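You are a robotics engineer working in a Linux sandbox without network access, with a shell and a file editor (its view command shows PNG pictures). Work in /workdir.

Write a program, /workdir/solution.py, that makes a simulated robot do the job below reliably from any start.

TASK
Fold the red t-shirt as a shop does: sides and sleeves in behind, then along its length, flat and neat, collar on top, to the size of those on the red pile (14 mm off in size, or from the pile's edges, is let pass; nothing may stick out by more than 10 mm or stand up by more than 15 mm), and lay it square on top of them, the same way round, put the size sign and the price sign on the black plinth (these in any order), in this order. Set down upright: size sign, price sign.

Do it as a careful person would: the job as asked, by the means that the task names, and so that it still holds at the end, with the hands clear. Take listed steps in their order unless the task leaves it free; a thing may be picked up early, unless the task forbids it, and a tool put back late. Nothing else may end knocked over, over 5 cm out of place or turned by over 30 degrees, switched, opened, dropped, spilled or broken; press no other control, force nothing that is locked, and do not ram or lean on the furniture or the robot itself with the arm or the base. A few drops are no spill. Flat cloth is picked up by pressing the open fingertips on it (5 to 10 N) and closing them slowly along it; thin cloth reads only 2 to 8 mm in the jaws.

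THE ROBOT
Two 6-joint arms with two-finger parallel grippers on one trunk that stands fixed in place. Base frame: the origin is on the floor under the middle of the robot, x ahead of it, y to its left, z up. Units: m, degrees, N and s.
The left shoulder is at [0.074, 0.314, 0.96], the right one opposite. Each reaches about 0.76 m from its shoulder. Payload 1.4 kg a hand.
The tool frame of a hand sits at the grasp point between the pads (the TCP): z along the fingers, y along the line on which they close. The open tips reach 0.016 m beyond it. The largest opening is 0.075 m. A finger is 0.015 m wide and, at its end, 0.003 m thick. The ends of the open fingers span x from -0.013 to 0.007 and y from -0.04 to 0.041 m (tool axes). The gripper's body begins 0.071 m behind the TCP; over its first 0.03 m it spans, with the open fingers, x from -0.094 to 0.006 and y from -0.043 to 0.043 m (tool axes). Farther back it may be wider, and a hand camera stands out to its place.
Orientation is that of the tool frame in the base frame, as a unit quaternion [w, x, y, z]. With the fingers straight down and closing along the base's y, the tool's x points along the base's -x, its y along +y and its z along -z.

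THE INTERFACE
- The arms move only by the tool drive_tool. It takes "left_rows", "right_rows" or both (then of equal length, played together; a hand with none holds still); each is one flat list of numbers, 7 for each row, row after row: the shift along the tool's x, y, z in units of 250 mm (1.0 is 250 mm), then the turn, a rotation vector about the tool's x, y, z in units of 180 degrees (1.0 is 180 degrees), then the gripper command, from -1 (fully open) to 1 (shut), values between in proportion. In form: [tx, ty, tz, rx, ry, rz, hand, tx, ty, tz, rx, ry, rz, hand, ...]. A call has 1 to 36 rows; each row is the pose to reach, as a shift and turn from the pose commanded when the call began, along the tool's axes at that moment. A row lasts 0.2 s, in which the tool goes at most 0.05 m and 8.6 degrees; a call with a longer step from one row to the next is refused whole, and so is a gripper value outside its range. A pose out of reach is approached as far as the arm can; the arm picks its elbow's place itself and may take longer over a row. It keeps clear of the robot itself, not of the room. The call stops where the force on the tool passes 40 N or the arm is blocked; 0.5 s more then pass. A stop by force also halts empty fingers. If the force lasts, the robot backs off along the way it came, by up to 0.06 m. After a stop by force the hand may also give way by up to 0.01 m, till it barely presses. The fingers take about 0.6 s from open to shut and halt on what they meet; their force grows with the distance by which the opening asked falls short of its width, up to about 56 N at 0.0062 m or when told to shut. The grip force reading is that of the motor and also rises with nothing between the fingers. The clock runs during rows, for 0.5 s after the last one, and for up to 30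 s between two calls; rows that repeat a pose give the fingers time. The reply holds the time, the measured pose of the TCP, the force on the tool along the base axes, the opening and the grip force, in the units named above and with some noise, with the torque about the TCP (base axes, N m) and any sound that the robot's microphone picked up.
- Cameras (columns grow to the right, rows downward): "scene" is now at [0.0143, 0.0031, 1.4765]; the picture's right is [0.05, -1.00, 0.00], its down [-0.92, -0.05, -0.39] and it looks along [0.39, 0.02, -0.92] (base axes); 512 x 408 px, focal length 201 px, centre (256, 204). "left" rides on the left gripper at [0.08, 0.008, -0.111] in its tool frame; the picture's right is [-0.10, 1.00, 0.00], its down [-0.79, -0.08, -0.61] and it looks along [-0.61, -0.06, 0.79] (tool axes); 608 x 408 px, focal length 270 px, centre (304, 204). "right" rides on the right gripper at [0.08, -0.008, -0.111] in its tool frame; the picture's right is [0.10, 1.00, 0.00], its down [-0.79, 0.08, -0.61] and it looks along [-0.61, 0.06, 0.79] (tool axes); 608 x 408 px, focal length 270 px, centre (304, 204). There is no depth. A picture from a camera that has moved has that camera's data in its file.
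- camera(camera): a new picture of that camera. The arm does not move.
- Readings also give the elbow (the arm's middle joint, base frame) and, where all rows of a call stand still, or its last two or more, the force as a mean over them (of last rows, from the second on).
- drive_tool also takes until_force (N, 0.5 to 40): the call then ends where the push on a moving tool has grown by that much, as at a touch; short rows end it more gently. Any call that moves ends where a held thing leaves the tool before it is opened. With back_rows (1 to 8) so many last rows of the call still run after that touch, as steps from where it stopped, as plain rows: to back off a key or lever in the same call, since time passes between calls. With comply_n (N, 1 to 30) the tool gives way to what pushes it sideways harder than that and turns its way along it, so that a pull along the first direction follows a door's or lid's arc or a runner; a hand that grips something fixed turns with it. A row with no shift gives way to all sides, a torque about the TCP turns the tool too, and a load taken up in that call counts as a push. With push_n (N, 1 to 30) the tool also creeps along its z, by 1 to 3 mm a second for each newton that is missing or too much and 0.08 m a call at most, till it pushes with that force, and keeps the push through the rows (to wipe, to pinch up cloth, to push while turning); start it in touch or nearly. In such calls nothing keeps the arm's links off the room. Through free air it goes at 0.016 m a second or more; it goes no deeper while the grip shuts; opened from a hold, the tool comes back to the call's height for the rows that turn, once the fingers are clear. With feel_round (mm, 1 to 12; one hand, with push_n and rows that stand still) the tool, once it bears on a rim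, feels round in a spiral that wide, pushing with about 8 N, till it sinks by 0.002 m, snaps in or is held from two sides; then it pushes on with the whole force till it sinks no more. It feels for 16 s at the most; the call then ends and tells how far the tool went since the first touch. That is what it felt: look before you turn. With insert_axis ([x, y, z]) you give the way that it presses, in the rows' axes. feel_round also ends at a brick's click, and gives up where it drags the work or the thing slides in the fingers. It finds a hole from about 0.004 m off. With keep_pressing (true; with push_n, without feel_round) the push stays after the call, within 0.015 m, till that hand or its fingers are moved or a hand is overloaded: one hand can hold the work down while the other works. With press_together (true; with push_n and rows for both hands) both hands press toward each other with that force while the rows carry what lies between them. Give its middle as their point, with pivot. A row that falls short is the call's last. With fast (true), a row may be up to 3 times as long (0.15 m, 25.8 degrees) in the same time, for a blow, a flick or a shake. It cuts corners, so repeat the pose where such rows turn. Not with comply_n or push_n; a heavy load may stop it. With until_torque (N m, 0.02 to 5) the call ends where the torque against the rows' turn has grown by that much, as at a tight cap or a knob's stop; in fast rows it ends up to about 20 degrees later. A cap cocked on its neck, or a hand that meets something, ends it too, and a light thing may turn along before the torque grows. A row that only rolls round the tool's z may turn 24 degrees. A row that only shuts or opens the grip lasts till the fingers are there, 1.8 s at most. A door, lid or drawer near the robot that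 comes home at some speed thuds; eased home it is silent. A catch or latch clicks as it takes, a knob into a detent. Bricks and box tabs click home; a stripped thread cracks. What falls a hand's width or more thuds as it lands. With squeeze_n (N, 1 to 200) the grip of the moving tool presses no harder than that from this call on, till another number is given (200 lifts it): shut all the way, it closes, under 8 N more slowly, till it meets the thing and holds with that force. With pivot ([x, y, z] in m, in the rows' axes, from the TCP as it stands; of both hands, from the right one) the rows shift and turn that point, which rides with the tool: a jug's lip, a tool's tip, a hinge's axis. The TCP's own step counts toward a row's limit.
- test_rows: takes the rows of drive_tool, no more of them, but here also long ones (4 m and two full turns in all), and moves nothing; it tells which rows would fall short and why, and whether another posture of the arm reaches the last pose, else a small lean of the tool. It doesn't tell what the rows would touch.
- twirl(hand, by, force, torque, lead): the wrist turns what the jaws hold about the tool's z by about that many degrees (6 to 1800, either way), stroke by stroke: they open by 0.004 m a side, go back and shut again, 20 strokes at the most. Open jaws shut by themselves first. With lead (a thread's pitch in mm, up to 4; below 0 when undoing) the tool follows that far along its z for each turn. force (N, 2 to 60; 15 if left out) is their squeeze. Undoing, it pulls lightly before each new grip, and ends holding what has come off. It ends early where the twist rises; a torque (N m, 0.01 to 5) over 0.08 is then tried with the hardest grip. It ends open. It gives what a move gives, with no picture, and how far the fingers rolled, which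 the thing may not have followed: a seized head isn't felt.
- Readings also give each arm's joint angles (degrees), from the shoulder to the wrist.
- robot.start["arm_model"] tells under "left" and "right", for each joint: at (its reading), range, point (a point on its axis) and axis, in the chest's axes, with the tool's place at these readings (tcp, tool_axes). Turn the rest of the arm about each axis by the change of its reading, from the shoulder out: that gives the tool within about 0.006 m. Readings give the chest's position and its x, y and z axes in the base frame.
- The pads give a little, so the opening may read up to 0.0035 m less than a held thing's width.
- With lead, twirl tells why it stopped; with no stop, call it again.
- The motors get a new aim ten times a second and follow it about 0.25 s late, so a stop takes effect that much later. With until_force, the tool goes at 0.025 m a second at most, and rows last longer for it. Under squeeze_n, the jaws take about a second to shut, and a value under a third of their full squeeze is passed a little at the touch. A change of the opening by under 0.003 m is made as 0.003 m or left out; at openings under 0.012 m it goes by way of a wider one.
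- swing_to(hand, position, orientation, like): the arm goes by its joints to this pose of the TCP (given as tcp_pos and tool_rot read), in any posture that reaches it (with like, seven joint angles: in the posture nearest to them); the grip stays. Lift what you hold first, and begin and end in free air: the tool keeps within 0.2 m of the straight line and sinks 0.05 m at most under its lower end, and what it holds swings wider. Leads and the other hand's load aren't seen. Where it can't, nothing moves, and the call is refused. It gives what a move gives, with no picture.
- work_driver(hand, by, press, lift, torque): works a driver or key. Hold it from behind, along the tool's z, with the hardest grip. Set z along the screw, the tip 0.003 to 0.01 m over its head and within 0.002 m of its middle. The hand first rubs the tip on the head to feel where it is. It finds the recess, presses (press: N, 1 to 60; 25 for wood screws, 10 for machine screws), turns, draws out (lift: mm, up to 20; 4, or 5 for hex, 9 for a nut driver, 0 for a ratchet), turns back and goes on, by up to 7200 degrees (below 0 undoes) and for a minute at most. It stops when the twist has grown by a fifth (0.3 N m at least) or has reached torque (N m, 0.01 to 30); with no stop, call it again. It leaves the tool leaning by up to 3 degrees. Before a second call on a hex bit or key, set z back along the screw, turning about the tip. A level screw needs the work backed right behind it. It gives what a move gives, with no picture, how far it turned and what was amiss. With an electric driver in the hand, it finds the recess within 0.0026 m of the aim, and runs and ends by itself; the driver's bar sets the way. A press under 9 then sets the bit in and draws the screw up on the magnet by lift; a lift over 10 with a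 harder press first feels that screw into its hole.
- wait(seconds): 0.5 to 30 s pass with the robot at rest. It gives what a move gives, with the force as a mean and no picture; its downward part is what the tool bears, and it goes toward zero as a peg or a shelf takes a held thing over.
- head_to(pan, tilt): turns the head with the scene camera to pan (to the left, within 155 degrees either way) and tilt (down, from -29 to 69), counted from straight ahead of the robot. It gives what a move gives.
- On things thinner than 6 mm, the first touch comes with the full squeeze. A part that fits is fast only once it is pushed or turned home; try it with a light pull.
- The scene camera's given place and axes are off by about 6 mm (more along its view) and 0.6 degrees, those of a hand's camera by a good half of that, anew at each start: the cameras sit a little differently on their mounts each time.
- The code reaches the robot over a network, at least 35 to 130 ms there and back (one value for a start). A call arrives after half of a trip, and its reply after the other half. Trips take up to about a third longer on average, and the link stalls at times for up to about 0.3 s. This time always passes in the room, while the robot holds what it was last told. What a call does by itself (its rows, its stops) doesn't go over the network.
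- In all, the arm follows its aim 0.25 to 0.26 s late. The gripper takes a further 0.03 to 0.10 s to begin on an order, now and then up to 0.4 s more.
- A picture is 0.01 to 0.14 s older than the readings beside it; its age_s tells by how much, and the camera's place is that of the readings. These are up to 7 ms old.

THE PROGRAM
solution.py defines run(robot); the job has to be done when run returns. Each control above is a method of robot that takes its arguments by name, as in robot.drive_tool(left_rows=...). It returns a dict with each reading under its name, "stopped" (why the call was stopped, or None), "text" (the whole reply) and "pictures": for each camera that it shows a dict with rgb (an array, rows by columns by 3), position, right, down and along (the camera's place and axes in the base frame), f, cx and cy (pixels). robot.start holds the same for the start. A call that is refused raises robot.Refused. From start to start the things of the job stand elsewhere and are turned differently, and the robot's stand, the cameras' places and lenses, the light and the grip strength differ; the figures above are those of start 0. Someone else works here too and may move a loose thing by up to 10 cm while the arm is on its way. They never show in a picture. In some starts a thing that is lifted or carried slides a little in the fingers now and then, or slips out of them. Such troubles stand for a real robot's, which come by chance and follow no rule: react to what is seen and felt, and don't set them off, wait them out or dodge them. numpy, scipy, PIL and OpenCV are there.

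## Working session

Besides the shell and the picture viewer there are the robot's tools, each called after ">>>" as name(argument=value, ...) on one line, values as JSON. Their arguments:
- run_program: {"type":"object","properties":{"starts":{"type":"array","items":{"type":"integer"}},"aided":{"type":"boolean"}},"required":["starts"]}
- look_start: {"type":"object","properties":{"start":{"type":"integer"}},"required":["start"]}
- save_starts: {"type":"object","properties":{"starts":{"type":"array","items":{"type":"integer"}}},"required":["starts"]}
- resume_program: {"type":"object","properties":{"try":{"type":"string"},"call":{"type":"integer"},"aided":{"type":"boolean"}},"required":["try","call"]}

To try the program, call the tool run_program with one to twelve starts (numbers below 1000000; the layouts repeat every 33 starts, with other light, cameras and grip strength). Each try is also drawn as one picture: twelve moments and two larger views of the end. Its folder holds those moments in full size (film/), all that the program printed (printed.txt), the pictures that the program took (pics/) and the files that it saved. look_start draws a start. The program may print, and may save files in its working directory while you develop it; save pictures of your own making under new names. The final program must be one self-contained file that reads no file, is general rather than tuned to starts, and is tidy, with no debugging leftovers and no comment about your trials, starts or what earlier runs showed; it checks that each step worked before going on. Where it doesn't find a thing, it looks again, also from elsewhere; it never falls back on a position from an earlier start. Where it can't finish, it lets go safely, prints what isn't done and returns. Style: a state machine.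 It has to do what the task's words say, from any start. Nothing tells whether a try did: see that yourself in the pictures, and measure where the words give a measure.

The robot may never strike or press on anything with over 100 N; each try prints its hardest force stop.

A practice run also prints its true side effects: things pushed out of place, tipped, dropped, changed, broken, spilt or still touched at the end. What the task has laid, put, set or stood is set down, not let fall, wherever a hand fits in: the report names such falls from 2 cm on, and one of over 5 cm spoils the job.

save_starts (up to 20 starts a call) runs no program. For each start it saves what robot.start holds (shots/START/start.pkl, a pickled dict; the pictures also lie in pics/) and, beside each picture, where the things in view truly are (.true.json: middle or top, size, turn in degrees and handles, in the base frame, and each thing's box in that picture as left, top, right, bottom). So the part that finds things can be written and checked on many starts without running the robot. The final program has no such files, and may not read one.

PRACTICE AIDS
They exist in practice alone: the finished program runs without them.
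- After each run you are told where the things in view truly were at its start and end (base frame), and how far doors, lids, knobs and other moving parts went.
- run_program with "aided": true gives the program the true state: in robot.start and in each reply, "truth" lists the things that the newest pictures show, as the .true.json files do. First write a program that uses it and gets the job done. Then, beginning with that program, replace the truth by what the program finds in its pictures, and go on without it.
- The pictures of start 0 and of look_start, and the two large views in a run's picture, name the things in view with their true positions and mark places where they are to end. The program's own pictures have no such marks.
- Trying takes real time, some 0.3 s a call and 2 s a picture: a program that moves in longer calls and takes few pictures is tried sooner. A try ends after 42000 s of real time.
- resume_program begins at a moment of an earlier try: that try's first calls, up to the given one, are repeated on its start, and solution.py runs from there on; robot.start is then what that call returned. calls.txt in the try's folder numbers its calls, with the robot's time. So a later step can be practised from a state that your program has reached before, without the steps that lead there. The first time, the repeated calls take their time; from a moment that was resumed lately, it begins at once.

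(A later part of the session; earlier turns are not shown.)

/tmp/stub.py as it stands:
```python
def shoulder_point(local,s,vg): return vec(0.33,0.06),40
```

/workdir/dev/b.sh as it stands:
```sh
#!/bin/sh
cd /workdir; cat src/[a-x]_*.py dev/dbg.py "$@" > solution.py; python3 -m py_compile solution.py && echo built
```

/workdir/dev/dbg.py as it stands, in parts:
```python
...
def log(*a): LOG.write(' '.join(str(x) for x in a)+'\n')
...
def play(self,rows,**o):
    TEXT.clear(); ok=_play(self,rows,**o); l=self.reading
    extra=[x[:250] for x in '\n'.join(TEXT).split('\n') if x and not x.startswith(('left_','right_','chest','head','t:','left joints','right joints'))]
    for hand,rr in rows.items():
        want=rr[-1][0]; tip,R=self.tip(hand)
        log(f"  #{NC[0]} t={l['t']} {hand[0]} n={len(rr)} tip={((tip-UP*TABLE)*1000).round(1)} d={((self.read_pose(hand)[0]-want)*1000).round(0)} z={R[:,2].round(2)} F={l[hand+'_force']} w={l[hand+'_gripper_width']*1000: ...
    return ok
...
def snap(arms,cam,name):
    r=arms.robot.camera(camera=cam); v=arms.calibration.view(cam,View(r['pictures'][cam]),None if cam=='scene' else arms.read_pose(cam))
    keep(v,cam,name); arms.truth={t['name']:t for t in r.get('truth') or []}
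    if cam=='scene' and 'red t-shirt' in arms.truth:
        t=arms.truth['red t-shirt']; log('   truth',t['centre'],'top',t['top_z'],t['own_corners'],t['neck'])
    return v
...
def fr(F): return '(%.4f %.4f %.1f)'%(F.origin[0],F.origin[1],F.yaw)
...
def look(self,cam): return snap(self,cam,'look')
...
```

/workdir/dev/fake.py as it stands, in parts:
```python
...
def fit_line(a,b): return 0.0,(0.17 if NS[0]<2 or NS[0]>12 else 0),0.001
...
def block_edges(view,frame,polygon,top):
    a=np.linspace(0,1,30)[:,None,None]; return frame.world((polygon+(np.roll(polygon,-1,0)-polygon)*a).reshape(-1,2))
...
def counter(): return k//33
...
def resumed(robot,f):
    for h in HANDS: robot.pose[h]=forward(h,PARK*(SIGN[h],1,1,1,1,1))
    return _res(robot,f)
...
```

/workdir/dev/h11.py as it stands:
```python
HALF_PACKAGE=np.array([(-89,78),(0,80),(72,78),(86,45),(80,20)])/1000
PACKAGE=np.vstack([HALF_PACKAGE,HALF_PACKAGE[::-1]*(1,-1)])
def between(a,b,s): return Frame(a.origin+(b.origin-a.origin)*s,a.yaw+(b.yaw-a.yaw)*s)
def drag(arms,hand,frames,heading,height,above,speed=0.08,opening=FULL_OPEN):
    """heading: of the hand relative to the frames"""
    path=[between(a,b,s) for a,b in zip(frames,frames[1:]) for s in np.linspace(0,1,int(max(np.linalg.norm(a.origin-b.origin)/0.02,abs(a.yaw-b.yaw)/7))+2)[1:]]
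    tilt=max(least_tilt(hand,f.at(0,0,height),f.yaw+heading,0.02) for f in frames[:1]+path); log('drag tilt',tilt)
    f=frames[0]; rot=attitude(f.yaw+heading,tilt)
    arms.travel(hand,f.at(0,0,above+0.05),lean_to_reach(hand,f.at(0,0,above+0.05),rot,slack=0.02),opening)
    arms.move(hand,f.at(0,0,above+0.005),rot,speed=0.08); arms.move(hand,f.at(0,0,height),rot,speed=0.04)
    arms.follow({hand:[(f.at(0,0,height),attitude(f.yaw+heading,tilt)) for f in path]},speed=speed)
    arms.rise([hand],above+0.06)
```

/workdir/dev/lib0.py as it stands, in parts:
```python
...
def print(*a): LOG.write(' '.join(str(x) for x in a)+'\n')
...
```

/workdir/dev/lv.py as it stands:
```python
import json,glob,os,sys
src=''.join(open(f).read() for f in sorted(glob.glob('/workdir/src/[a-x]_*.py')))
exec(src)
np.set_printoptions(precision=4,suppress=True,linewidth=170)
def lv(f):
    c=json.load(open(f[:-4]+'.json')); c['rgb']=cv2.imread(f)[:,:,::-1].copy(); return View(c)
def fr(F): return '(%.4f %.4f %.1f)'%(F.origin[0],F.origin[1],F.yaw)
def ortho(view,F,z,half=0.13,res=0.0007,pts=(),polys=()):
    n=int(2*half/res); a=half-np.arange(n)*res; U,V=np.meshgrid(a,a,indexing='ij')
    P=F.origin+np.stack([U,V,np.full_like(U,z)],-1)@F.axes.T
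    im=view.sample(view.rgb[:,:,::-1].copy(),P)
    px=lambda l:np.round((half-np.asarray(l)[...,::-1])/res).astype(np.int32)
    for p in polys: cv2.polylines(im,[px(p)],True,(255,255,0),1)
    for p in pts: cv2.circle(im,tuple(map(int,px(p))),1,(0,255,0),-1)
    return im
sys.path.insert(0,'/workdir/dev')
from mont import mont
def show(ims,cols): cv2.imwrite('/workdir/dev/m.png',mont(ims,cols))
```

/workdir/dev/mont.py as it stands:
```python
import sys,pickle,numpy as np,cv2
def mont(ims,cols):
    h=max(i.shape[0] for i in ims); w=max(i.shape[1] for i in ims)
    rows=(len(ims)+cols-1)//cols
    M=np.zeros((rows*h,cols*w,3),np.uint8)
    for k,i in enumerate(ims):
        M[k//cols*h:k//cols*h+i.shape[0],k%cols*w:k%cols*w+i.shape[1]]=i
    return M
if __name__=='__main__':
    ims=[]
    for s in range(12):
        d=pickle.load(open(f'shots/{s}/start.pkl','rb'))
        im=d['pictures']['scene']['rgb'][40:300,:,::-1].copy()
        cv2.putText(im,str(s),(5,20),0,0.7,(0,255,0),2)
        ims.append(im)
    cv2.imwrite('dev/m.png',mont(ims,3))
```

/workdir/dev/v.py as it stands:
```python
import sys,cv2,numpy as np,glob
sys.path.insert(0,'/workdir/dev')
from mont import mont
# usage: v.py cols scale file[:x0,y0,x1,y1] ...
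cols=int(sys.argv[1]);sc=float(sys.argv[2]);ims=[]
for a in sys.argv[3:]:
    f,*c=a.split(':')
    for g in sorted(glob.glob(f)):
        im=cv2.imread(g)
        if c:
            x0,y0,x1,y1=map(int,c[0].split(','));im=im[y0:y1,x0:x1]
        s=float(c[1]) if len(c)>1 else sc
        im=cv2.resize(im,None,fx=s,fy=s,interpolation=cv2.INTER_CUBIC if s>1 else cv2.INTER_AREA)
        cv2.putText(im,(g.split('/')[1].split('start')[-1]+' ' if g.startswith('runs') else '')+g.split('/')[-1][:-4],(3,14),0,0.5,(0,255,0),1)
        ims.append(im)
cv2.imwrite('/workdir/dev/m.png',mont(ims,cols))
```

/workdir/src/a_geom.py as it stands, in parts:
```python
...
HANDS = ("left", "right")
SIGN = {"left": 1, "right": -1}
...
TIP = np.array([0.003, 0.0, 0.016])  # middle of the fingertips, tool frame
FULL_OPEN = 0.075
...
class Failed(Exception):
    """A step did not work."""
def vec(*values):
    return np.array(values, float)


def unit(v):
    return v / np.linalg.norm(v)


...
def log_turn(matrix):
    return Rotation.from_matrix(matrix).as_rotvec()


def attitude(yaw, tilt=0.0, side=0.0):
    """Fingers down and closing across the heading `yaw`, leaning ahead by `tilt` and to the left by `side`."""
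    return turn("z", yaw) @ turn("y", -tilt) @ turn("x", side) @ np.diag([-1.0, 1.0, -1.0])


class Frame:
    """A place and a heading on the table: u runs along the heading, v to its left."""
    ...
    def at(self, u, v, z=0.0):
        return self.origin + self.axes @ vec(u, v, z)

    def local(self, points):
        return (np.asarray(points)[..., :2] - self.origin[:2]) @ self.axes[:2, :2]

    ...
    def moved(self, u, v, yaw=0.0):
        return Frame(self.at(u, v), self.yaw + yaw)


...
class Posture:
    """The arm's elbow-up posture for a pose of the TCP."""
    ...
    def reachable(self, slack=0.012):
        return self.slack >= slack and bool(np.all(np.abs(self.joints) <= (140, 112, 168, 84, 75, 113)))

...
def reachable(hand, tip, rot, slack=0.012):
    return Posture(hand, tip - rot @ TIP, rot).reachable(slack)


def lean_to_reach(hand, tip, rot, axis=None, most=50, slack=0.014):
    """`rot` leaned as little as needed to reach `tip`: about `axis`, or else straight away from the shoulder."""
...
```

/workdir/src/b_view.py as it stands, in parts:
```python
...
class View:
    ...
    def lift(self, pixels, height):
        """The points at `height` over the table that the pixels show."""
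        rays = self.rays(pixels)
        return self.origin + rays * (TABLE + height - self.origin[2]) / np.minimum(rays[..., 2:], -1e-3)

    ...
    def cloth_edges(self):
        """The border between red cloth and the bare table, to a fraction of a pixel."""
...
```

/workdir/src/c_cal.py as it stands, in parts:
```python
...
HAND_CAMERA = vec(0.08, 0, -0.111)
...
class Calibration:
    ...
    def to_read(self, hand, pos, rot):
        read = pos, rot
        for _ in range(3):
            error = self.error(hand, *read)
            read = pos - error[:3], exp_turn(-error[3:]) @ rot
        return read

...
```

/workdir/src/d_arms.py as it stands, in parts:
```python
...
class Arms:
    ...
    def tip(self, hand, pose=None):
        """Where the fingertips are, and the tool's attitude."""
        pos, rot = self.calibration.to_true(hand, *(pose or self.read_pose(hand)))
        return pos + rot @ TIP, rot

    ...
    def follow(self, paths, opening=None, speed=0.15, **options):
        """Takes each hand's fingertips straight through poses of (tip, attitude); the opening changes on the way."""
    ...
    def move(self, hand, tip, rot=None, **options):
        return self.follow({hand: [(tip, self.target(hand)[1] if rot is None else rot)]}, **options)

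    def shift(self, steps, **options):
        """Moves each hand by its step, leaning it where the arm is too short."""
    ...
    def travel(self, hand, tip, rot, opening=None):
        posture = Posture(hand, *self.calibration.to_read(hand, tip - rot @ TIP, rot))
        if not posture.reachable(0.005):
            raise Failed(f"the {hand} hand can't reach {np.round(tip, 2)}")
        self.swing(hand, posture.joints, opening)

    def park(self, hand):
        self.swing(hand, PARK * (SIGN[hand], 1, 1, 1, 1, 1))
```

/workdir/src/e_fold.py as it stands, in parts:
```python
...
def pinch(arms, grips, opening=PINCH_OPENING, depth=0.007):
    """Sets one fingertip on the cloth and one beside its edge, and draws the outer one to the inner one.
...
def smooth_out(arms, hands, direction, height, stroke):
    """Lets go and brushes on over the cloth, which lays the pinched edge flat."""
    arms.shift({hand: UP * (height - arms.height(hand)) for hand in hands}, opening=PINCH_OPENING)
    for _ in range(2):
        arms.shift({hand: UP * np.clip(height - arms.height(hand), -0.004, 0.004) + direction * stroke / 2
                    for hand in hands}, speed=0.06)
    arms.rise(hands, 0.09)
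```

View /workdir/dev/m.png

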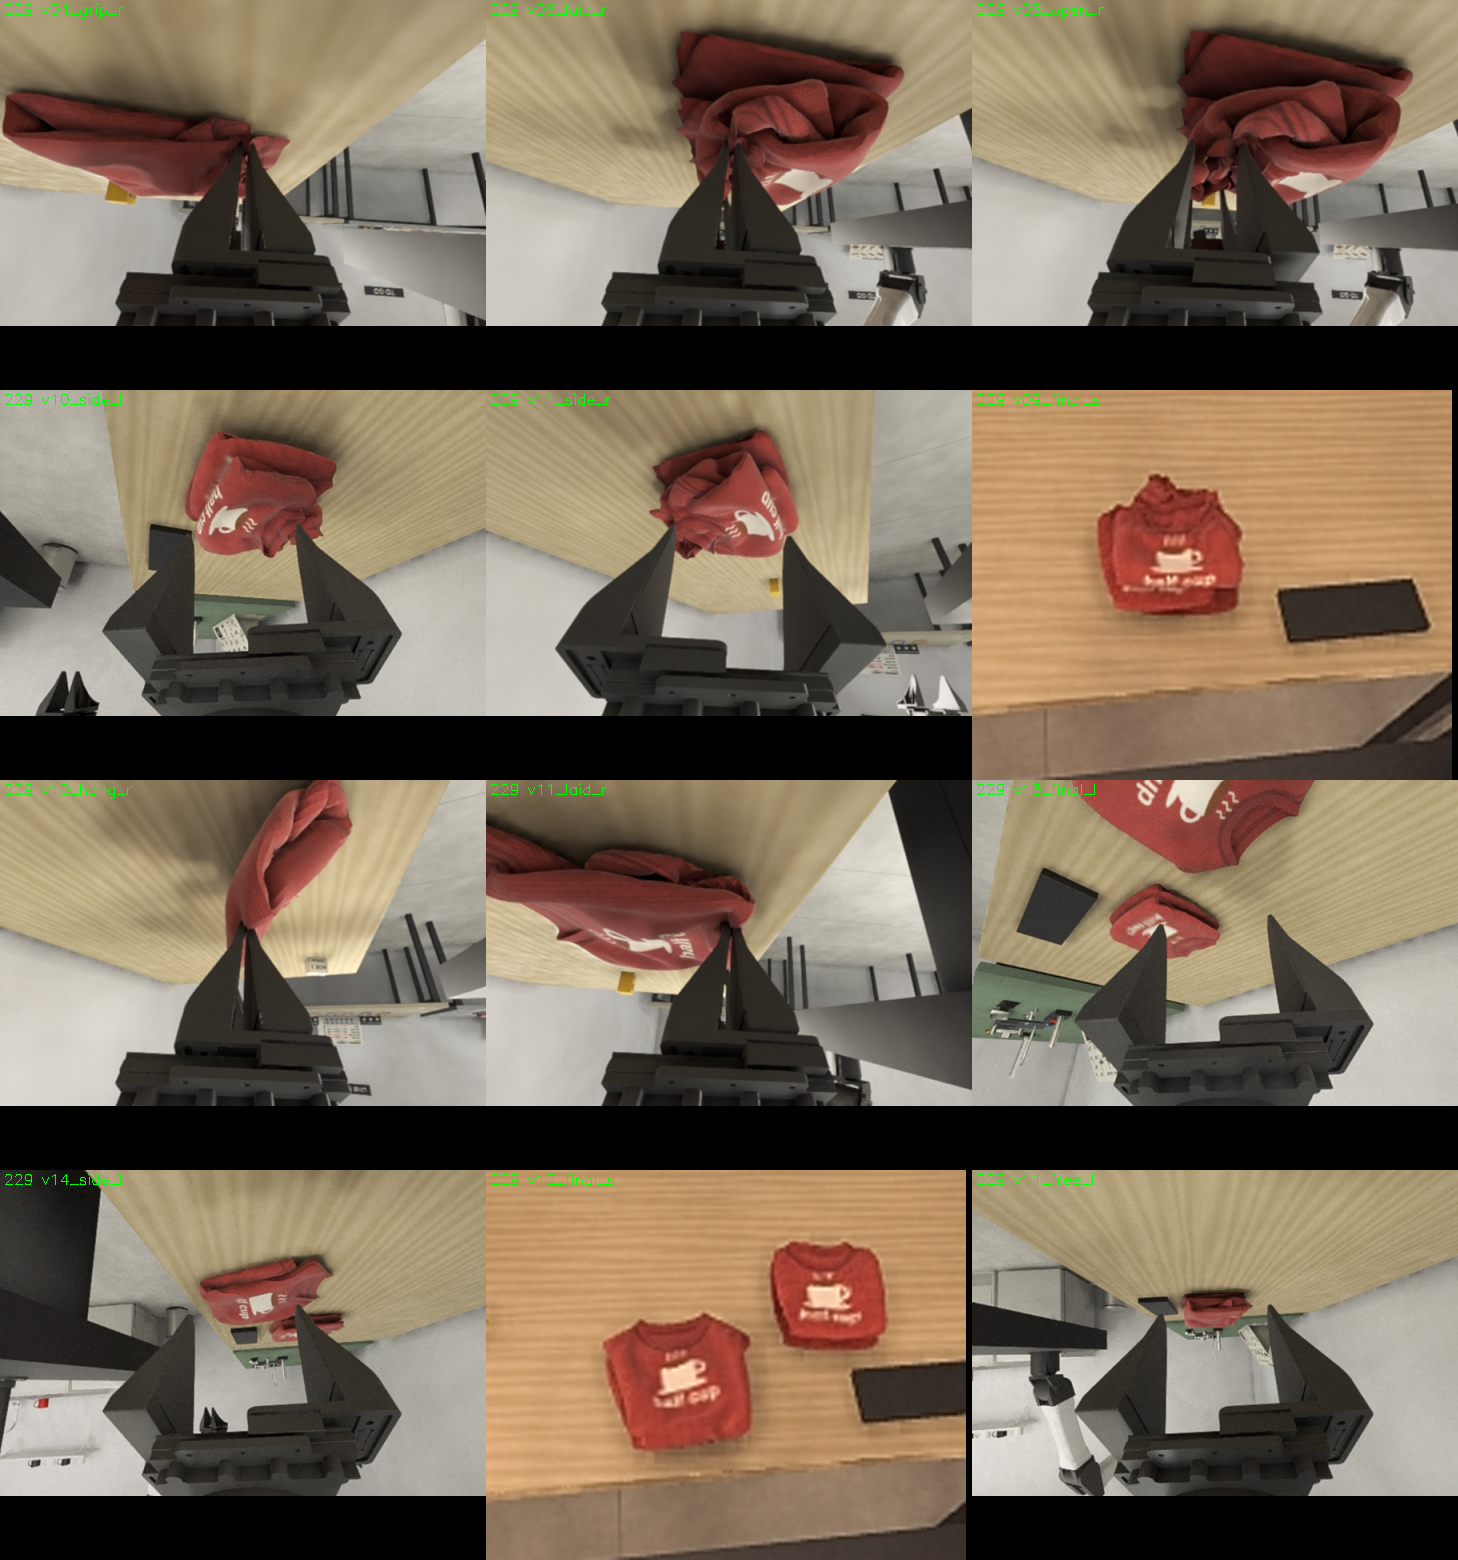

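```bash
cd /workdir; cat > dev/h16.py <<'E'
def flip2(arms,E,half,L,vg=0.056,top=0.14,over=0.0,pull=0.25,speed=0.22,tilt=33,opening=0.03,zend=0.018,spread=0.003,depth=0.007,fast=0,shape=1.0,sweep=0.024):
    """E: origin in the middle of the pinched edge, heading into the package (away from the robot)"""
    log('FLIP2',{k:v for k,v in locals().items() if isinstance(v,(float,int,str,tuple))})
    rots={h:attitude(E.yaw-90*SIGN[h],tilt) for h in HANDS}; ahead=E.axes[:,0]
    ok=pinch(arms,{h:(E.at(0,vg*SIGN[h]),ahead,rots[h]) for h in HANDS},opening,depth)
    snap(arms,'right','grip')
    if not ok: raise Failed('pinch')
    g={h:E.local(arms.tip(h)[0]) for h in HANDS}; log(' g',g); u0=np.mean([g[h][0] for h in HANDS])
    back=max(E.at(u0,0)[0]-pull,0)
    arms.follow({h:[(E.at(u0-min(back,0.02),g[h][1],0.012),rots[h]),(E.at(u0-back,g[h][1],0.02),rots[h])] for h in HANDS},speed=0.08)
    E=E.moved(-back,0); span=2*(L-u0)+over; paths={h:[] for h in HANDS}
    n=fast or 12
    for sh in np.linspace(0,1,n+1)[1:]:
        ov,up=(1-np.cos(np.pi*sh))/2,np.sin(np.pi*sh)**shape if sh<1 else 0
        for h in HANDS:
            t=E.at(u0+span*ov,g[h][1]+SIGN[h]*spread*min(1,3*sh),top*up+0.02*(1-sh)*(1-up)+zend*sh*(1-up))
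            paths[h].append((t,lean_to_reach(h,t,rots[h],slack=0.016)))
    if fast: arms.play({h:[(*arms.calibration.to_read(h,t-r@TIP,r),0) for t,r in p+p[-1:]] for h,p in paths.items()},fast=True)
    else: arms.follow(paths,speed=speed)
    snap(arms,'right','laid'); snap(arms,'scene','laid')
    arms.shift({h:ahead*0.013 for h in HANDS},opening=0.03,speed=0.02)
    smooth_out(arms,HANDS,ahead,sweep,0.03)
    for h in HANDS: arms.park(h)
    return E.moved(u0+span-0.07,0,180)
def fold_edge(arms,pk):
    v=arms.look('scene'); l=pk.local(block_edges(v,pk,PACKAGE,0.022))
    m=(l[:,0]<-0.06)&(np.abs(l[:,1])<0.06); sl,off,sc=fit_line(l[m,1],l[m,0]); log('fold edge',sl,off,sc)
    return pk.moved(off,0,-np.degrees(sl))
def measure(arms,F,name):
    p=F.at(0,0,0.21)+vec(-0.035,0.035,0)
    arms.travel('left',p,lean_to_reach('left',p,attitude(-45,0),slack=0.02),FULL_OPEN)
    for _ in range(1):
        t,r=arms.tip('left'); cam=t+r@(HAND_CAMERA-TIP); d=F.at(0,0)-(cam+r@vec(-0.2,0,0.98)*0.33); d[2]=0
        arms.move('left',t+d,lean_to_reach('left',t+d,r,slack=0.02))
    v=snap(arms,'left',name+'top'); l=F.local(v.lift(v.cloth_edges(),0.01)); l=l[np.abs(l).max(1)<0.15]
    (cx,cy),(a,b),ang=cv2.minAreaRect((l*1000).astype(np.float32)); log('MEAS',name,round(cx),round(cy),round(a),round(b),round(ang,1))
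    t=F.at(0,0,0.11)+vec(0,0.13,0); arms.travel('left',t,lean_to_reach('left',t,attitude(-90,40)),FULL_OPEN); snap(arms,'left',name+'side'); arms.park('left')
    snap(arms,'scene',name)
E
cat > dev/e16.py <<'E'
def run(robot):
    k=counter()
    arms=resumed(robot,'013_start229')
    try:
        pk=Frame((0.4563,0.0344),-3.0)
        E=fold_edge(arms,pk)
        pk=flip2(arms,E,0.08,0.17,**[dict(),dict(top=0.11),dict(fast=5,top=0.16)][k])
        measure(arms,pk,'flipped')
    except Exception as e:
        import traceback; log(traceback.format_exc())
E
echo 'def fold_edge(arms,pk): return pk.moved(-0.089,0)' > /tmp/stub.py; dev/b.sh dev/h11.py dev/h12.py dev/h16.py dev/e16.py /tmp/stub.py; python3 dev/fake.py 31 22;  python3 dev/fake.py 97 5; dev/b.sh dev/h11.py dev/h12.py dev/h16.py dev/e16.py; echo 0 > dev/counter
```

```text
built
  #9 t=22.4 r n=12 tip=[534.6 -29.1  18. ] d=[-0. -0.  0.] z=[ 0.03  0.54 -0.84] F=[0, 0, 0] w=3.0 gf=0 wall=0   
  pic v02_laid_r
  pic v03_laid_s
  #12 t=23.7 l n=4 tip=[553.8  88.6  18. ] d=[0. 0. 0.] z=[-0.03 -0.54 -0.84] F=[0, 0, 0] w=30.0 gf=0 wall=1   
  #12 t=23.7 r n=4 tip=[547.6 -29.8  18. ] d=[-0. -0.  0.] z=[ 0.03  0.54 -0.84] F=[0, 0, 0] w=30.0 gf=0 wall=1   
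  #13 t=24.4 l n=1 tip=[553.8  88.6  24. ] d=[0. 0. 0.] z=[-0.03 -0.54 -0.84] F=[0, 0, 0] w=30.0 gf=0 wall=1   
  #13 t=24.4 r n=1 tip=[547.6 -29.8  24. ] d=[-0. -0.  0.] z=[ 0.03  0.54 -0.84] F=[0, 0, 0] w=30.0 gf=0 wall=1   
  #14 t=25.3 l n=2 tip=[568.7  87.8  24. ] d=[0. 0. 0.] z=[-0.02 -0.55 -0.84] F=[0, 0, 0] w=30.0 gf=0 wall=1   
  #14 t=25.3 r n=2 tip=[562.5 -30.5  24. ] d=[-0. -0.  0.] z=[ 0.03  0.55 -0.84] F=[0, 0, 0] w=30.0 gf=0 wall=1   
  #15 t=26.2 l n=2 tip=[583.7  87.   24. ] d=[0. 0. 0.] z=[ 0.03 -0.57 -0.82] F=[0, 0, 0] w=30.0 gf=0 wall=1   
  #15 t=26.2 r n=2 tip=[577.5 -31.3  24. ] d=[-0. -0.  0.] z=[ 0.08  0.57 -0.82] F=[0, 0, 0] w=30.0 gf=0 wall=1   
  #16 t=27.3 l n=3 tip=[583.7  87.   90. ] d=[0. 0. 0.] z=[ 0.06 -0.58 -0.81] F=[0, 0, 0] w=30.0 gf=0 wall=1   
  #16 t=27.3 r n=3 tip=[577.5 -31.3  90. ] d=[-0. -0.  0.] z=[ 0.11  0.59 -0.8 ] F=[0, 0, 0] w=30.0 gf=0 wall=1   
  #17 t=33.4 l n=28 tip=[194.1 591.4 233.8] d=[0. 0. 0.] z=[ 0.04  0.11 -0.99] F=[0, 0, 0] w=30.0 gf=0 wall=1   
  #18 t=39.5 r n=28 tip=[ 192.9 -578.2  232.3] d=[ 0. -0. -0.] z=[ 0.05 -0.05 -1.  ] F=[0, 0, 0] w=30.0 gf=0 wall=1   
Traceback (most recent call last):
  File "<string>", line 966, in run
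  File "<string>", line 951, in measure
  File "<string>", line 677, in travel
Failed: the left hand can't reach [0.43 0.07 0.95]


    assert np.linalg.norm(p2-p)<=0.05 and np.degrees(np.linalg.norm(log_turn(R.T@R2)))<=8.6,'row too long'
           ^^^^^^^^^^^^^^^^^^^^^^^^^^^^^^^^^^^^^^^^^^^^^^^^^^^^^^^^^^^^^^^^^^^^^^^^^^^^^^^^
AssertionError: row too long


built
```

```bash
cd /workdir; python3 - <<'E'
import re
s=open('dev/h16.py').read()
a=s.index('def measure'); s=s[:a]+'''def overhead(arms,hand,point,dist=0.27):
    """camera above the point"""
    best=None
    for yaw in range(-120,121,15):
      for tilt in range(-10,30,5):
        rot=attitude(yaw,tilt); ray=rot@unit(vec(-0.45,0,0.9)); cam=point-ray*dist; pos=cam-rot@HAND_CAMERA
        P=Posture(hand,pos,rot)
        if P.reachable(0.015) and (best is None or ray[2]<best[0]): best=(ray[2],pos+rot@TIP,rot)
    arms.travel(hand,best[1],best[2],FULL_OPEN)
def measure(arms,F,name,z=0.0,hand='left'):
    overhead(arms,hand,F.at(0,0,z))
    v=snap(arms,hand,name+'top'); l=F.local(v.lift(v.cloth_edges(),z+0.01)); l=l[np.abs(l).max(1)<0.15]
    if len(l)>5:
        (cx,cy),(a,b),ang=cv2.minAreaRect((l*1000).astype(np.float32)); log('MEAS',name,fr(F),round(cx),round(cy),round(a),round(b),round(ang,1))
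    t=F.at(0,0,z+0.11)+vec(0,0.13*SIGN[hand],0); arms.travel(hand,t,lean_to_reach(hand,t,attitude(-90*SIGN[hand],40)),FULL_OPEN); snap(arms,hand,name+'side'); arms.park(hand)
    snap(arms,'scene',name)
'''
open('dev/h16.py','w').write(s)
s=open('dev/fake.py').read()
s=s.replace("assert np.linalg.norm(p2-p)<=0.05 and np.degrees(np.linalg.norm(log_turn(R.T@R2)))<=8.6","m=3 if kw.get('fast') else 1; assert np.linalg.norm(p2-p)<=0.05*m and np.degrees(np.linalg.norm(log_turn(R.T@R2)))<=8.6*m")
open('dev/fake.py','w').write(s)
E
dev/b.sh dev/h11.py dev/h12.py dev/h16.py dev/e16.py /tmp/stub.py; python3 dev/fake.py 31 8;  python3 dev/fake.py 97 5; dev/b.sh dev/h11.py dev/h12.py dev/h16.py dev/e16.py; echo 0 > dev/counter
```

```text
built
Traceback (most recent call last):
  File "<string>", line 972, in run
  File "<string>", line 959, in measure
  File "<string>", line 957, in overhead
  File "<string>", line 677, in travel
Failed: the left hand can't reach [0.48 0.05 0.86]


  File "<string>", line 957, in overhead
  File "<string>", line 677, in travel
Failed: the left hand can't reach [0.48 0.05 0.86]


built
```

>>> resume_program(try="013_start229", call=93, aided=true)

```text
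start 229: the program ran to its end; ended at 223 s after 25 calls; force stops 0; side effects: none; picture: runs/024_start229/film.png
truly, at the start (base frame, m): red t-shirt middle [0.51, 0.028, 0.742], its own corners (two of the hem, then the upper outer ends) [[0.32, -0.097, 0.742], [0.335, 0.172, 0.745], [0.609, 0.232, 0.743], [0.586, -0.186, 0.743]], the middle of its top edge [0.67, 0.019, 0.742], 100% lying open; size sign middle [0.4, 0.465, 0.761], turned -28.0 degrees; black plinth top [0.365, -0.34, 0.755], turned -90.0 degrees; price sign middle [0.527, 0.283, 0.761], turned 75.0 degrees; folded red t-shirt middle [0.522, -0.304, 0.77], turned -96.0 degrees; folded red t-shirt middle [0.518, -0.306, 0.75], turned -99.0 degrees
truly, at the end (base frame, m): red t-shirt middle [0.508, 0.04, 0.756], its own corners (two of the hem, then the upper outer ends) [[0.48, -0.054, 0.754], [0.486, 0.088, 0.742], [0.452, 0.033, 0.743], [0.482, 0.058, 0.742]], the middle of its top edge [0.393, 0.047, 0.742], 31% lying open; size sign middle [0.4, 0.465, 0.761], turned -28.0 degrees; black plinth top [0.365, -0.34, 0.755], turned -90.0 degrees; price sign middle [0.527, 0.283, 0.761], turned 75.0 degrees
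```

>>> resume_program(try="013_start229", call=93, aided=true)

```text
start 229: the program ran to its end; ended at 223 s after 25 calls; force stops 0; side effects: none; picture: runs/025_start229/film.png
truly, at the start (base frame, m): red t-shirt middle [0.51, 0.028, 0.742], its own corners (two of the hem, then the upper outer ends) [[0.32, -0.097, 0.742], [0.335, 0.172, 0.745], [0.609, 0.232, 0.743], [0.586, -0.186, 0.743]], the middle of its top edge [0.67, 0.019, 0.742], 100% lying open; size sign middle [0.4, 0.465, 0.761], turned -28.0 degrees; black plinth top [0.365, -0.34, 0.755], turned -90.0 degrees; price sign middle [0.527, 0.283, 0.761], turned 75.0 degrees; folded red t-shirt middle [0.522, -0.304, 0.77], turned -96.0 degrees; folded red t-shirt middle [0.518, -0.306, 0.75], turned -99.0 degrees
truly, at the end (base frame, m): red t-shirt middle [0.485, 0.037, 0.756], its own corners (two of the hem, then the upper outer ends) [[0.438, -0.029, 0.744], [0.423, 0.078, 0.75], [0.431, 0.029, 0.752], [0.434, 0.054, 0.747]], the middle of its top edge [0.406, 0.033, 0.742], 28% lying open; size sign middle [0.4, 0.465, 0.761], turned -28.0 degrees; black plinth top [0.365, -0.34, 0.755], turned -90.0 degrees; price sign middle [0.527, 0.283, 0.761], turned 75.0 degrees
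```

>>> resume_program(try="013_start229", call=93, aided=true)

```text
start 229: the program ran to its end; ended at 228 s after 31 calls; force stops 0; side effects: none; picture: runs/026_start229/film.png
truly, at the start (base frame, m): red t-shirt middle [0.51, 0.028, 0.742], its own corners (two of the hem, then the upper outer ends) [[0.32, -0.097, 0.742], [0.335, 0.172, 0.745], [0.609, 0.232, 0.743], [0.586, -0.186, 0.743]], the middle of its top edge [0.67, 0.019, 0.742], 100% lying open; size sign middle [0.4, 0.465, 0.761], turned -28.0 degrees; black plinth top [0.365, -0.34, 0.755], turned -90.0 degrees; price sign middle [0.527, 0.283, 0.761], turned 75.0 degrees; folded red t-shirt middle [0.522, -0.304, 0.77], turned -96.0 degrees; folded red t-shirt middle [0.518, -0.306, 0.75], turned -99.0 degrees
truly, at the end (base frame, m): red t-shirt middle [0.498, 0.033, 0.754], its own corners (two of the hem, then the upper outer ends) [[0.458, -0.051, 0.752], [0.461, 0.086, 0.744], [0.45, 0.021, 0.743], [0.468, 0.055, 0.749]], the middle of its top edge [0.382, 0.037, 0.742], 34% lying open; size sign middle [0.4, 0.465, 0.761], turned -28.0 degrees; black plinth top [0.365, -0.34, 0.755], turned -90.0 degrees; price sign middle [0.527, 0.283, 0.761], turned 75.0 degrees
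```

```bash
cd /workdir; for r in 024 025 026; do grep -E "truth|MEAS|Failed| g |n=6|n=1[0-9]" runs/${r}_start229/log.txt | cut -c1-170; done; python3 dev/v.py 3 0.8 'runs/02[456]_start229/v02*.png' 'runs/02[456]_start229/v03*.png' 'runs/02[456]_start229/v0[5678]*.png'; ls runs/02[456]*/film
```

```text
   truth [0.433, 0.036, 0.753] top 0.774 [[0.516, 0.0, 0.748], [0.508, 0.064, 0.747], [0.469, 0.028, 0.748], [0.465, 0.056, 0.75]] [0.526, 0.029, 0.742]
  #7 t=181.7 l n=6 tip=[401.2  82.4   5.3] d=[  5. -12.  12.] z=[-0.  -0.6 -0.8] F=[-3.1, 3.0, 20.2] w=6.0 gf=40.9 wall=81   
  #7 t=181.7 r n=6 tip=[402.2  -3.    6.5] d=[ 6. 14. 13.] z=[ 0.02  0.6  -0.8 ] F=[-4.0, -3.0, 15.7] w=5.6 gf=33.4 wall=81   
 g {'left': array([0.0308, 0.0437]), 'right': array([ 0.0324, -0.0417])}
  #9 t=184.6 l n=11 tip=[251.9  83.5  20.5] d=[ 2. -0.  1.] z=[-0.01 -0.55 -0.84] F=[2.7, 0.0, 0.7] w=6.0 gf=39.8 wall=129   
  #9 t=184.6 r n=11 tip=[250.   -2.2  20.6] d=[ 0. -0.  1.] z=[ 0.    0.54 -0.84] F=[2.6, 2.0, -1.1] w=4.6 gf=54.1 wall=129   
  #10 t=187.6 l n=12 tip=[528.6  84.7  17.8] d=[ 1.  0. -0.] z=[ 0.   -0.54 -0.84] F=[-7.8, 1.2, 2.4] w=6.0 gf=40.3 wall=167   
  #10 t=187.6 r n=12 tip=[526.8  -6.   20.1] d=[0. 1. 2.] z=[ 0.01  0.55 -0.84] F=[-8.2, -2.6, 2.2] w=4.4 gf=54.1 wall=167   
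   truth [0.49, 0.038, 0.754] top 0.789 [[0.473, -0.055, 0.754], [0.469, 0.083, 0.742], [0.441, 0.026, 0.741], [0.47, 0.054, 0.741]] [0.382, 0.035, 0.743]
MEAS flipped (0.4568 0.0383 179.6) -42 6 174 200 85.0
  #22 t=216.3 l n=11 tip=[455.8 168.  110.9] d=[-1. -0.  1.] z=[-0.   -0.64 -0.77] F=[1.0, 0.3, 1.8] w=75.0 gf=0.1 wall=241   
   truth [0.508, 0.04, 0.756] top 0.793 [[0.48, -0.054, 0.754], [0.486, 0.088, 0.742], [0.452, 0.033, 0.743], [0.482, 0.058, 0.742]] [0.393, 0.047, 0.742]
   truth [0.433, 0.036, 0.753] top 0.774 [[0.516, 0.0, 0.748], [0.508, 0.064, 0.747], [0.469, 0.028, 0.748], [0.465, 0.056, 0.75]] [0.526, 0.029, 0.742]
  #7 t=181.7 l n=6 tip=[400.8  82.2   5.2] d=[  5. -12.  12.] z=[-0.  -0.6 -0.8] F=[-5.0, 4.3, 19.6] w=6.4 gf=31.9 wall=53   
  #7 t=181.7 r n=6 tip=[401.5  -3.2   6.1] d=[ 6. 14. 13.] z=[ 0.01  0.6  -0.8 ] F=[-4.5, -3.0, 17.6] w=4.8 gf=53.8 wall=53   
 g {'left': array([0.0304, 0.0435]), 'right': array([ 0.0317, -0.0419])}
  #9 t=184.6 l n=11 tip=[252.   83.4  20.7] d=[2. 0. 1.] z=[-0.01 -0.55 -0.84] F=[3.3, -0.7, -1.7] w=6.2 gf=31.2 wall=88   
  #9 t=184.6 r n=11 tip=[250.1  -2.5  20.3] d=[ 0. -0.  0.] z=[ 0.01  0.55 -0.84] F=[2.0, 1.5, 0.0] w=4.8 gf=53.9 wall=88   
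  #10 t=187.6 l n=12 tip=[528.3  84.9  18.3] d=[0. 1. 0.] z=[-0.   -0.54 -0.84] F=[-9.6, 1.6, 3.7] w=6.2 gf=31.5 wall=117   
  #10 t=187.6 r n=12 tip=[526.7  -7.1  20. ] d=[-1.  0.  2.] z=[ 0.01  0.54 -0.84] F=[-7.0, -3.3, 1.7] w=4.8 gf=53.7 wall=117   
   truth [0.474, 0.035, 0.756] top 0.786 [[0.435, -0.029, 0.743], [0.42, 0.077, 0.752], [0.422, 0.03, 0.753], [0.43, 0.054, 0.747]] [0.407, 0.027, 0.742]
MEAS flipped (0.4579 0.0383 179.6) -39 9 174 180 83.8
  #22 t=216.1 l n=11 tip=[457.  167.7 111.4] d=[-1. -1.  1.] z=[ 0.   -0.64 -0.77] F=[1.4, -0.7, 2.4] w=74.8 gf=0.0 wall=170   
   truth [0.485, 0.037, 0.756] top 0.78 [[0.438, -0.029, 0.744], [0.423, 0.078, 0.75], [0.431, 0.029, 0.752], [0.434, 0.054, 0.747]] [0.406, 0.033, 0.742]
   truth [0.433, 0.036, 0.753] top 0.774 [[0.516, 0.0, 0.748], [0.508, 0.064, 0.747], [0.469, 0.028, 0.748], [0.465, 0.056, 0.75]] [0.526, 0.029, 0.742]
  #10 t=184.9 l n=6 tip=[401.6  82.2   5.2] d=[  5. -12.  12.] z=[-0.  -0.6 -0.8] F=[-3.9, 3.0, 19.6] w=8.0 gf=12.0 wall=103   NOTOK
  #10 t=184.9 r n=6 tip=[402.   -2.7   6.6] d=[ 6. 14. 13.] z=[ 0.01  0.6  -0.8 ] F=[-4.1, -2.9, 15.2] w=5.6 gf=33.1 wall=103   NOTOK
 g {'left': array([0.0313, 0.0435]), 'right': array([ 0.0323, -0.0414])}
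  #12 t=187.8 l n=11 tip=[247.   92.7  10.2] d=[-3.  9. -9.] z=[-0.01 -0.5  -0.87] F=[2.3, -1.0, -0.9] w=7.4 gf=9.2 wall=142   
  #12 t=187.8 r n=11 tip=[244.5 -12.6  10.3] d=[ -5. -10.  -9.] z=[-0.01  0.5  -0.87] F=[1.5, 1.6, -1.0] w=4.4 gf=54.5 wall=142   
  #13 t=189.6 l n=6 tip=[525.9  92.9   9.7] d=[-1.  8. -8.] z=[-0.   -0.5  -0.86] F=[-3.7, -0.4, 5.7] w=7.4 gf=9.5 wall=161 {'fast': True}  
  #13 t=189.6 r n=6 tip=[520.5 -20.8  10.7] d=[ -5. -14.  -7.] z=[-0.01  0.51 -0.86] F=[-4.1, -1.2, 7.3] w=4.4 gf=53.8 wall=161 {'fast': True}  
   truth [0.481, 0.031, 0.752] top 0.775 [[0.447, -0.054, 0.748], [0.447, 0.083, 0.744], [0.44, 0.018, 0.744], [0.456, 0.053, 0.748]] [0.378, 0.029, 0.742]
MEAS flipped (0.4565 0.0383 179.6) -36 7 173 205 87.5
  #28 t=221.1 l n=11 tip=[457.4 168.4 111.4] d=[1. 0. 1.] z=[ 0.   -0.63 -0.77] F=[1.1, -1.4, 1.3] w=75.0 gf=0.0 wall=241   
   truth [0.498, 0.033, 0.754] top 0.781 [[0.458, -0.051, 0.752], [0.461, 0.086, 0.744], [0.45, 0.021, 0.743], [0.468, 0.055, 0.749]] [0.382, 0.037, 0.742]
runs/024_start229/film:
00_157s.png
01_164s.png
02_164s.png
03_178s.png
04_188s.png
05_188s.png
06_188s.png
07_200s.png
08_213s.png
09_223s.png
10_223s.png
11_223s.png

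runs/025_start229/film:
00_157s.png
01_164s.png
02_164s.png
03_178s.png
04_188s.png
05_188s.png
06_188s.png
07_200s.png
08_213s.png
09_223s.png
10_223s.png
11_223s.png

runs/026_start229/film:
00_157s.png
01_164s.png
02_164s.png
03_178s.png
04_188s.png
05_190s.png
06_190s.png
07_205s.png
08_218s.png
09_228s.png
10_228s.png
11_228s.png
```

View /workdir/dev/m.png

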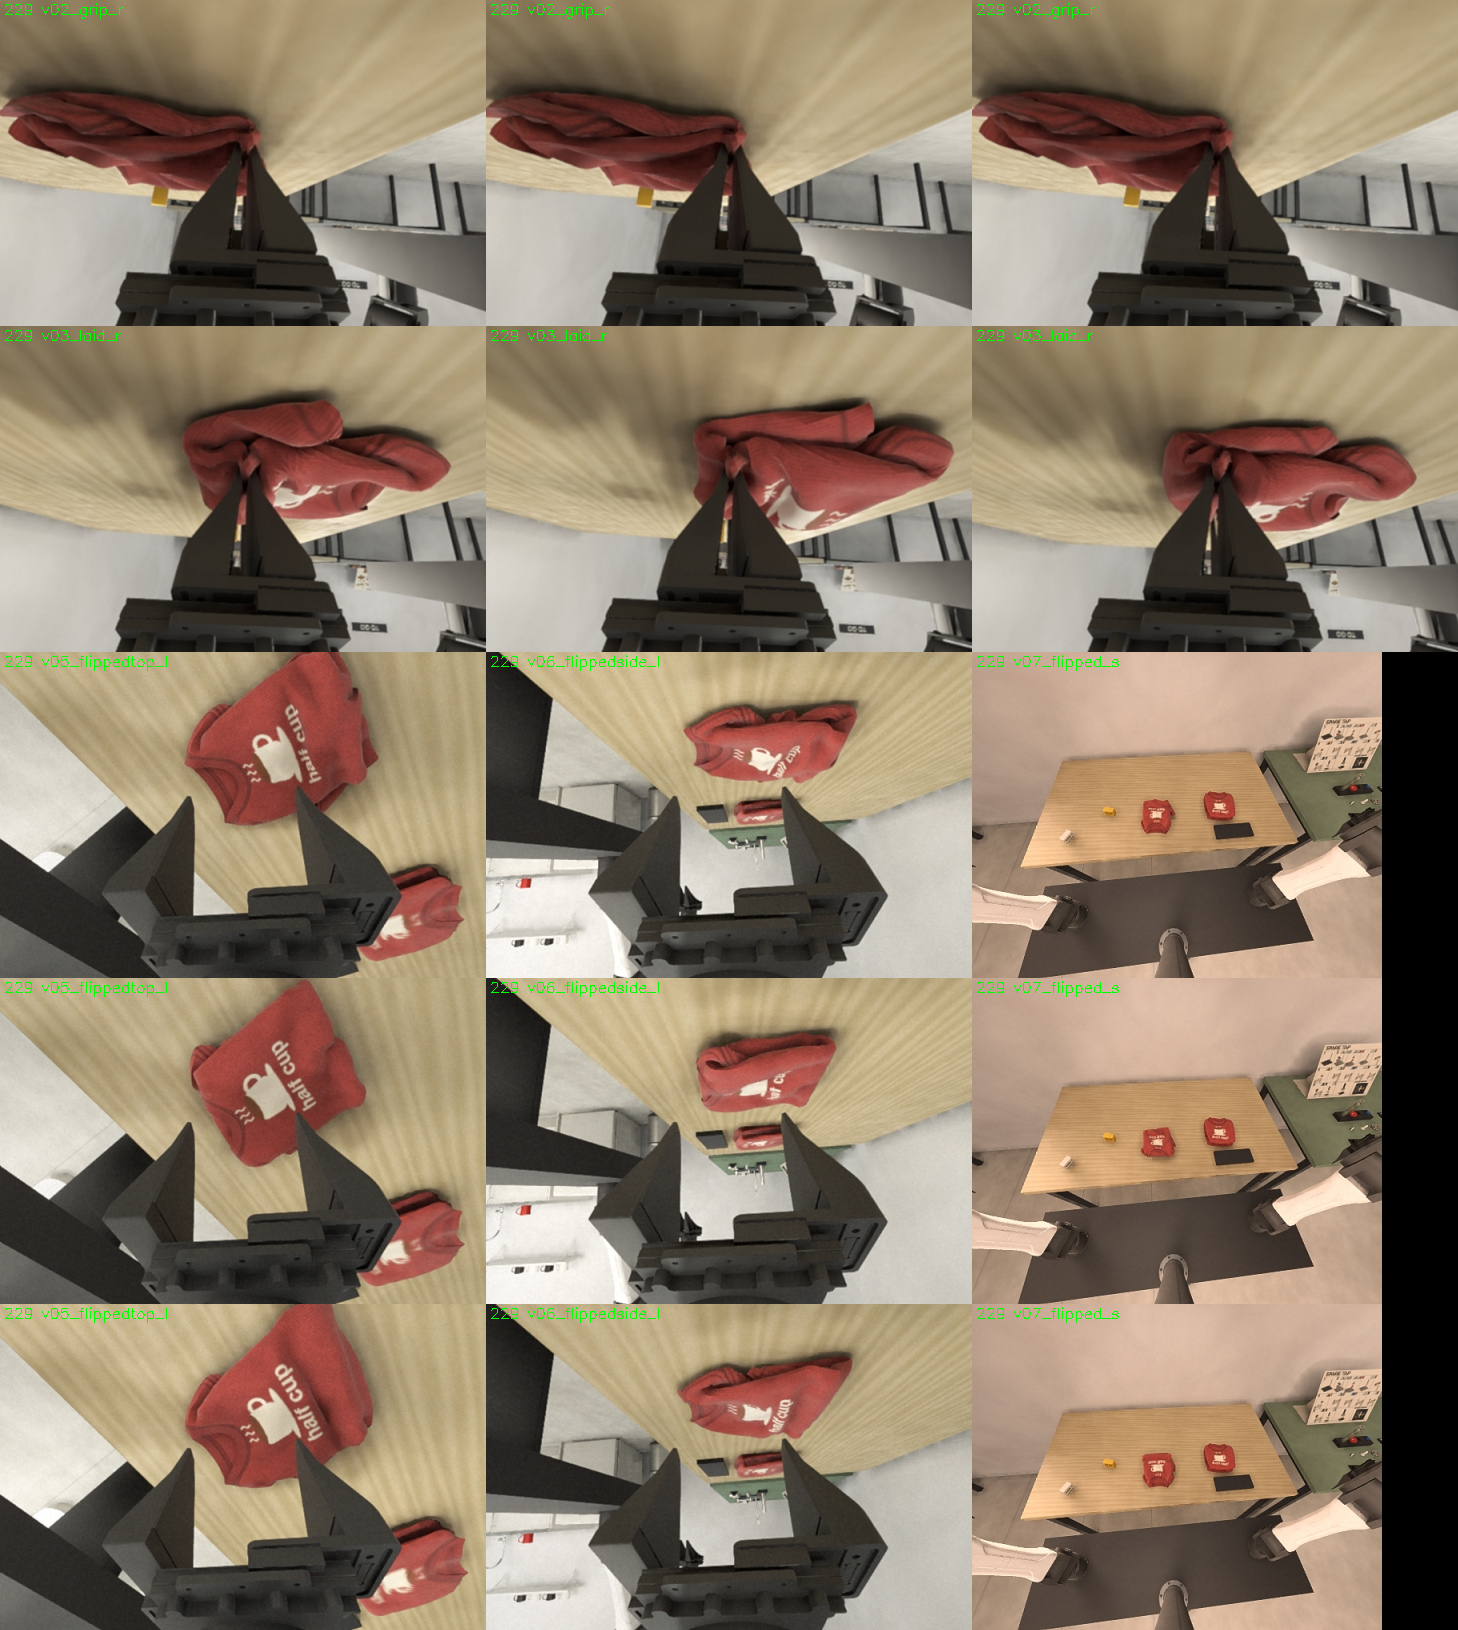

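```bash
cd /workdir; cat > /tmp/comp.py <<'E'
exec(open('dev/lv.py').read())
import re,glob
# press samples: line with speed-0.03 descent = the one before the 6-row closing
D=[]
for f in glob.glob('runs/01[2-9]_*/log.txt')+glob.glob('runs/02*_*/log.txt'):
    L=[l for l in open(f) if l.startswith('  #')]
    rec=[]
    for l in L:
        m=re.search(r'#(\d+) t=\S+ (\w) n=(\d+) tip=\[(.*?)\] d=\[(.*?)\] z=\[(.*?)\] F=(\[.*?\]) w=(\S+)',l)
        rec.append((m[2],int(m[3]),np.array(m[4].split(),float),np.array(m[5].split(),float),np.array(m[6].split(),float),eval(m[7]),float(m[8])))
    for h in 'lr':
        r=[x for x in rec if x[0]==h]
        for a,b,c in zip(r,r[1:],r[2:]):
            if c[1]==6 and c[6]<9 and b[6]>20 and b[3][2]-a[3][2]>4: D.append((h,a[2],a[4],b[3]-a[3],b[5][2]-a[5][2]))
seen=set()
for h,p,z,d,F in D:
    key=(h,tuple((p[:2]/20).round()),tuple((z*10).round()))
    if key in seen: continue
    seen.add(key); print(h,p.round(0),z,d,round(F,1))
E
python3 /tmp/comp.py
```

```text
l [570. 195.   9.] [ 0.17  0.08 -0.98] [-1.  0.  6.] 10.3
l [355. 100.   8.] [-0.04 -0.57 -0.82] [  6. -10.   9.] 16.6
r [ 549. -141.    9.] [ 0.13 -0.09 -0.99] [ 0. -1.  5.] 7.3
r [346. -11.   9.] [ 0.05  0.57 -0.82] [ 9. 13. 10.] 12.7
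l [573. 191.  10.] [ 0.19  0.09 -0.98] [-1.  1.  7.] 8.7
l [357.  82.   9.] [-0.05 -0.61 -0.79] [  6. -11.   8.] 12.7
r [350. -10.  10.] [ 0.05  0.61 -0.79] [ 9. 13.  9.] 10.7
r [ 553. -143.    9.] [ 0.14 -0.09 -0.99] [0. 0. 5.] 5.2
l [354. 225.   8.] [-0.05 -0.54 -0.84] [ 3. -5.  9.] 22.4
r [346. 109.  11.] [ 0.06  0.54 -0.84] [ 7. 10. 10.] 9.5
l [368. 120.   8.] [-0.03 -0.42 -0.91] [ 1. -2.  8.] 25.1
r [358. -18.  12.] [ 0.03  0.42 -0.91] [3. 1. 5.] 17.7
l [532. 107.  11.] [-0.14 -0.53 -0.84] [ 0. -1.  5.] 8.0
r [484.  -0.  10.] [ 0.22  0.5  -0.84] [5. 8. 9.] 10.3
r [452. -35.  11.] [-0.  0. -1.] [-2.  1.  8.] 12.8
l [356.  94.   8.] [-0.02 -0.46 -0.89] [ 3. -5.  9.] 24.3
r [350. -25.  10.] [ 0.02  0.47 -0.88] [6. 7. 8.] 17.6
r [ 553. -143.    9.] [ 0.15 -0.09 -0.98] [0. 0. 5.] 5.9
r [350. -18.   7.] [ 0.04  0.57 -0.82] [ 9. 14. 11.] 14.7
l [584.  78.   8.] [ 0.33 -0.35 -0.88] [ 1. -1.  8.] 13.9
r [598. -35.  10.] [ 0.38  0.41 -0.83] [5. 2. 6.] 5.1
l [452. -35.  10.] [ 0.26 -0.02 -0.97] [-1.  0. 10.] 13.6
l [604.  83.   9.] [ 0.27 -0.5  -0.82] [ 5. -4. 11.] 10.3
r [605. -42.   9.] [ 0.29  0.56 -0.78] [ 7.  8. 11.] 7.7
l [383.  94.  11.] [ 0.   -0.55 -0.84] [ 6. -9.  8.] 18.1
r [382. -16.  10.] [ 0.01  0.54 -0.84] [ 6. 10. 10.] 13.7
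r [382. -16.  10.] [ 0.01  0.55 -0.84] [ 6. 10. 10.] 14.1
```

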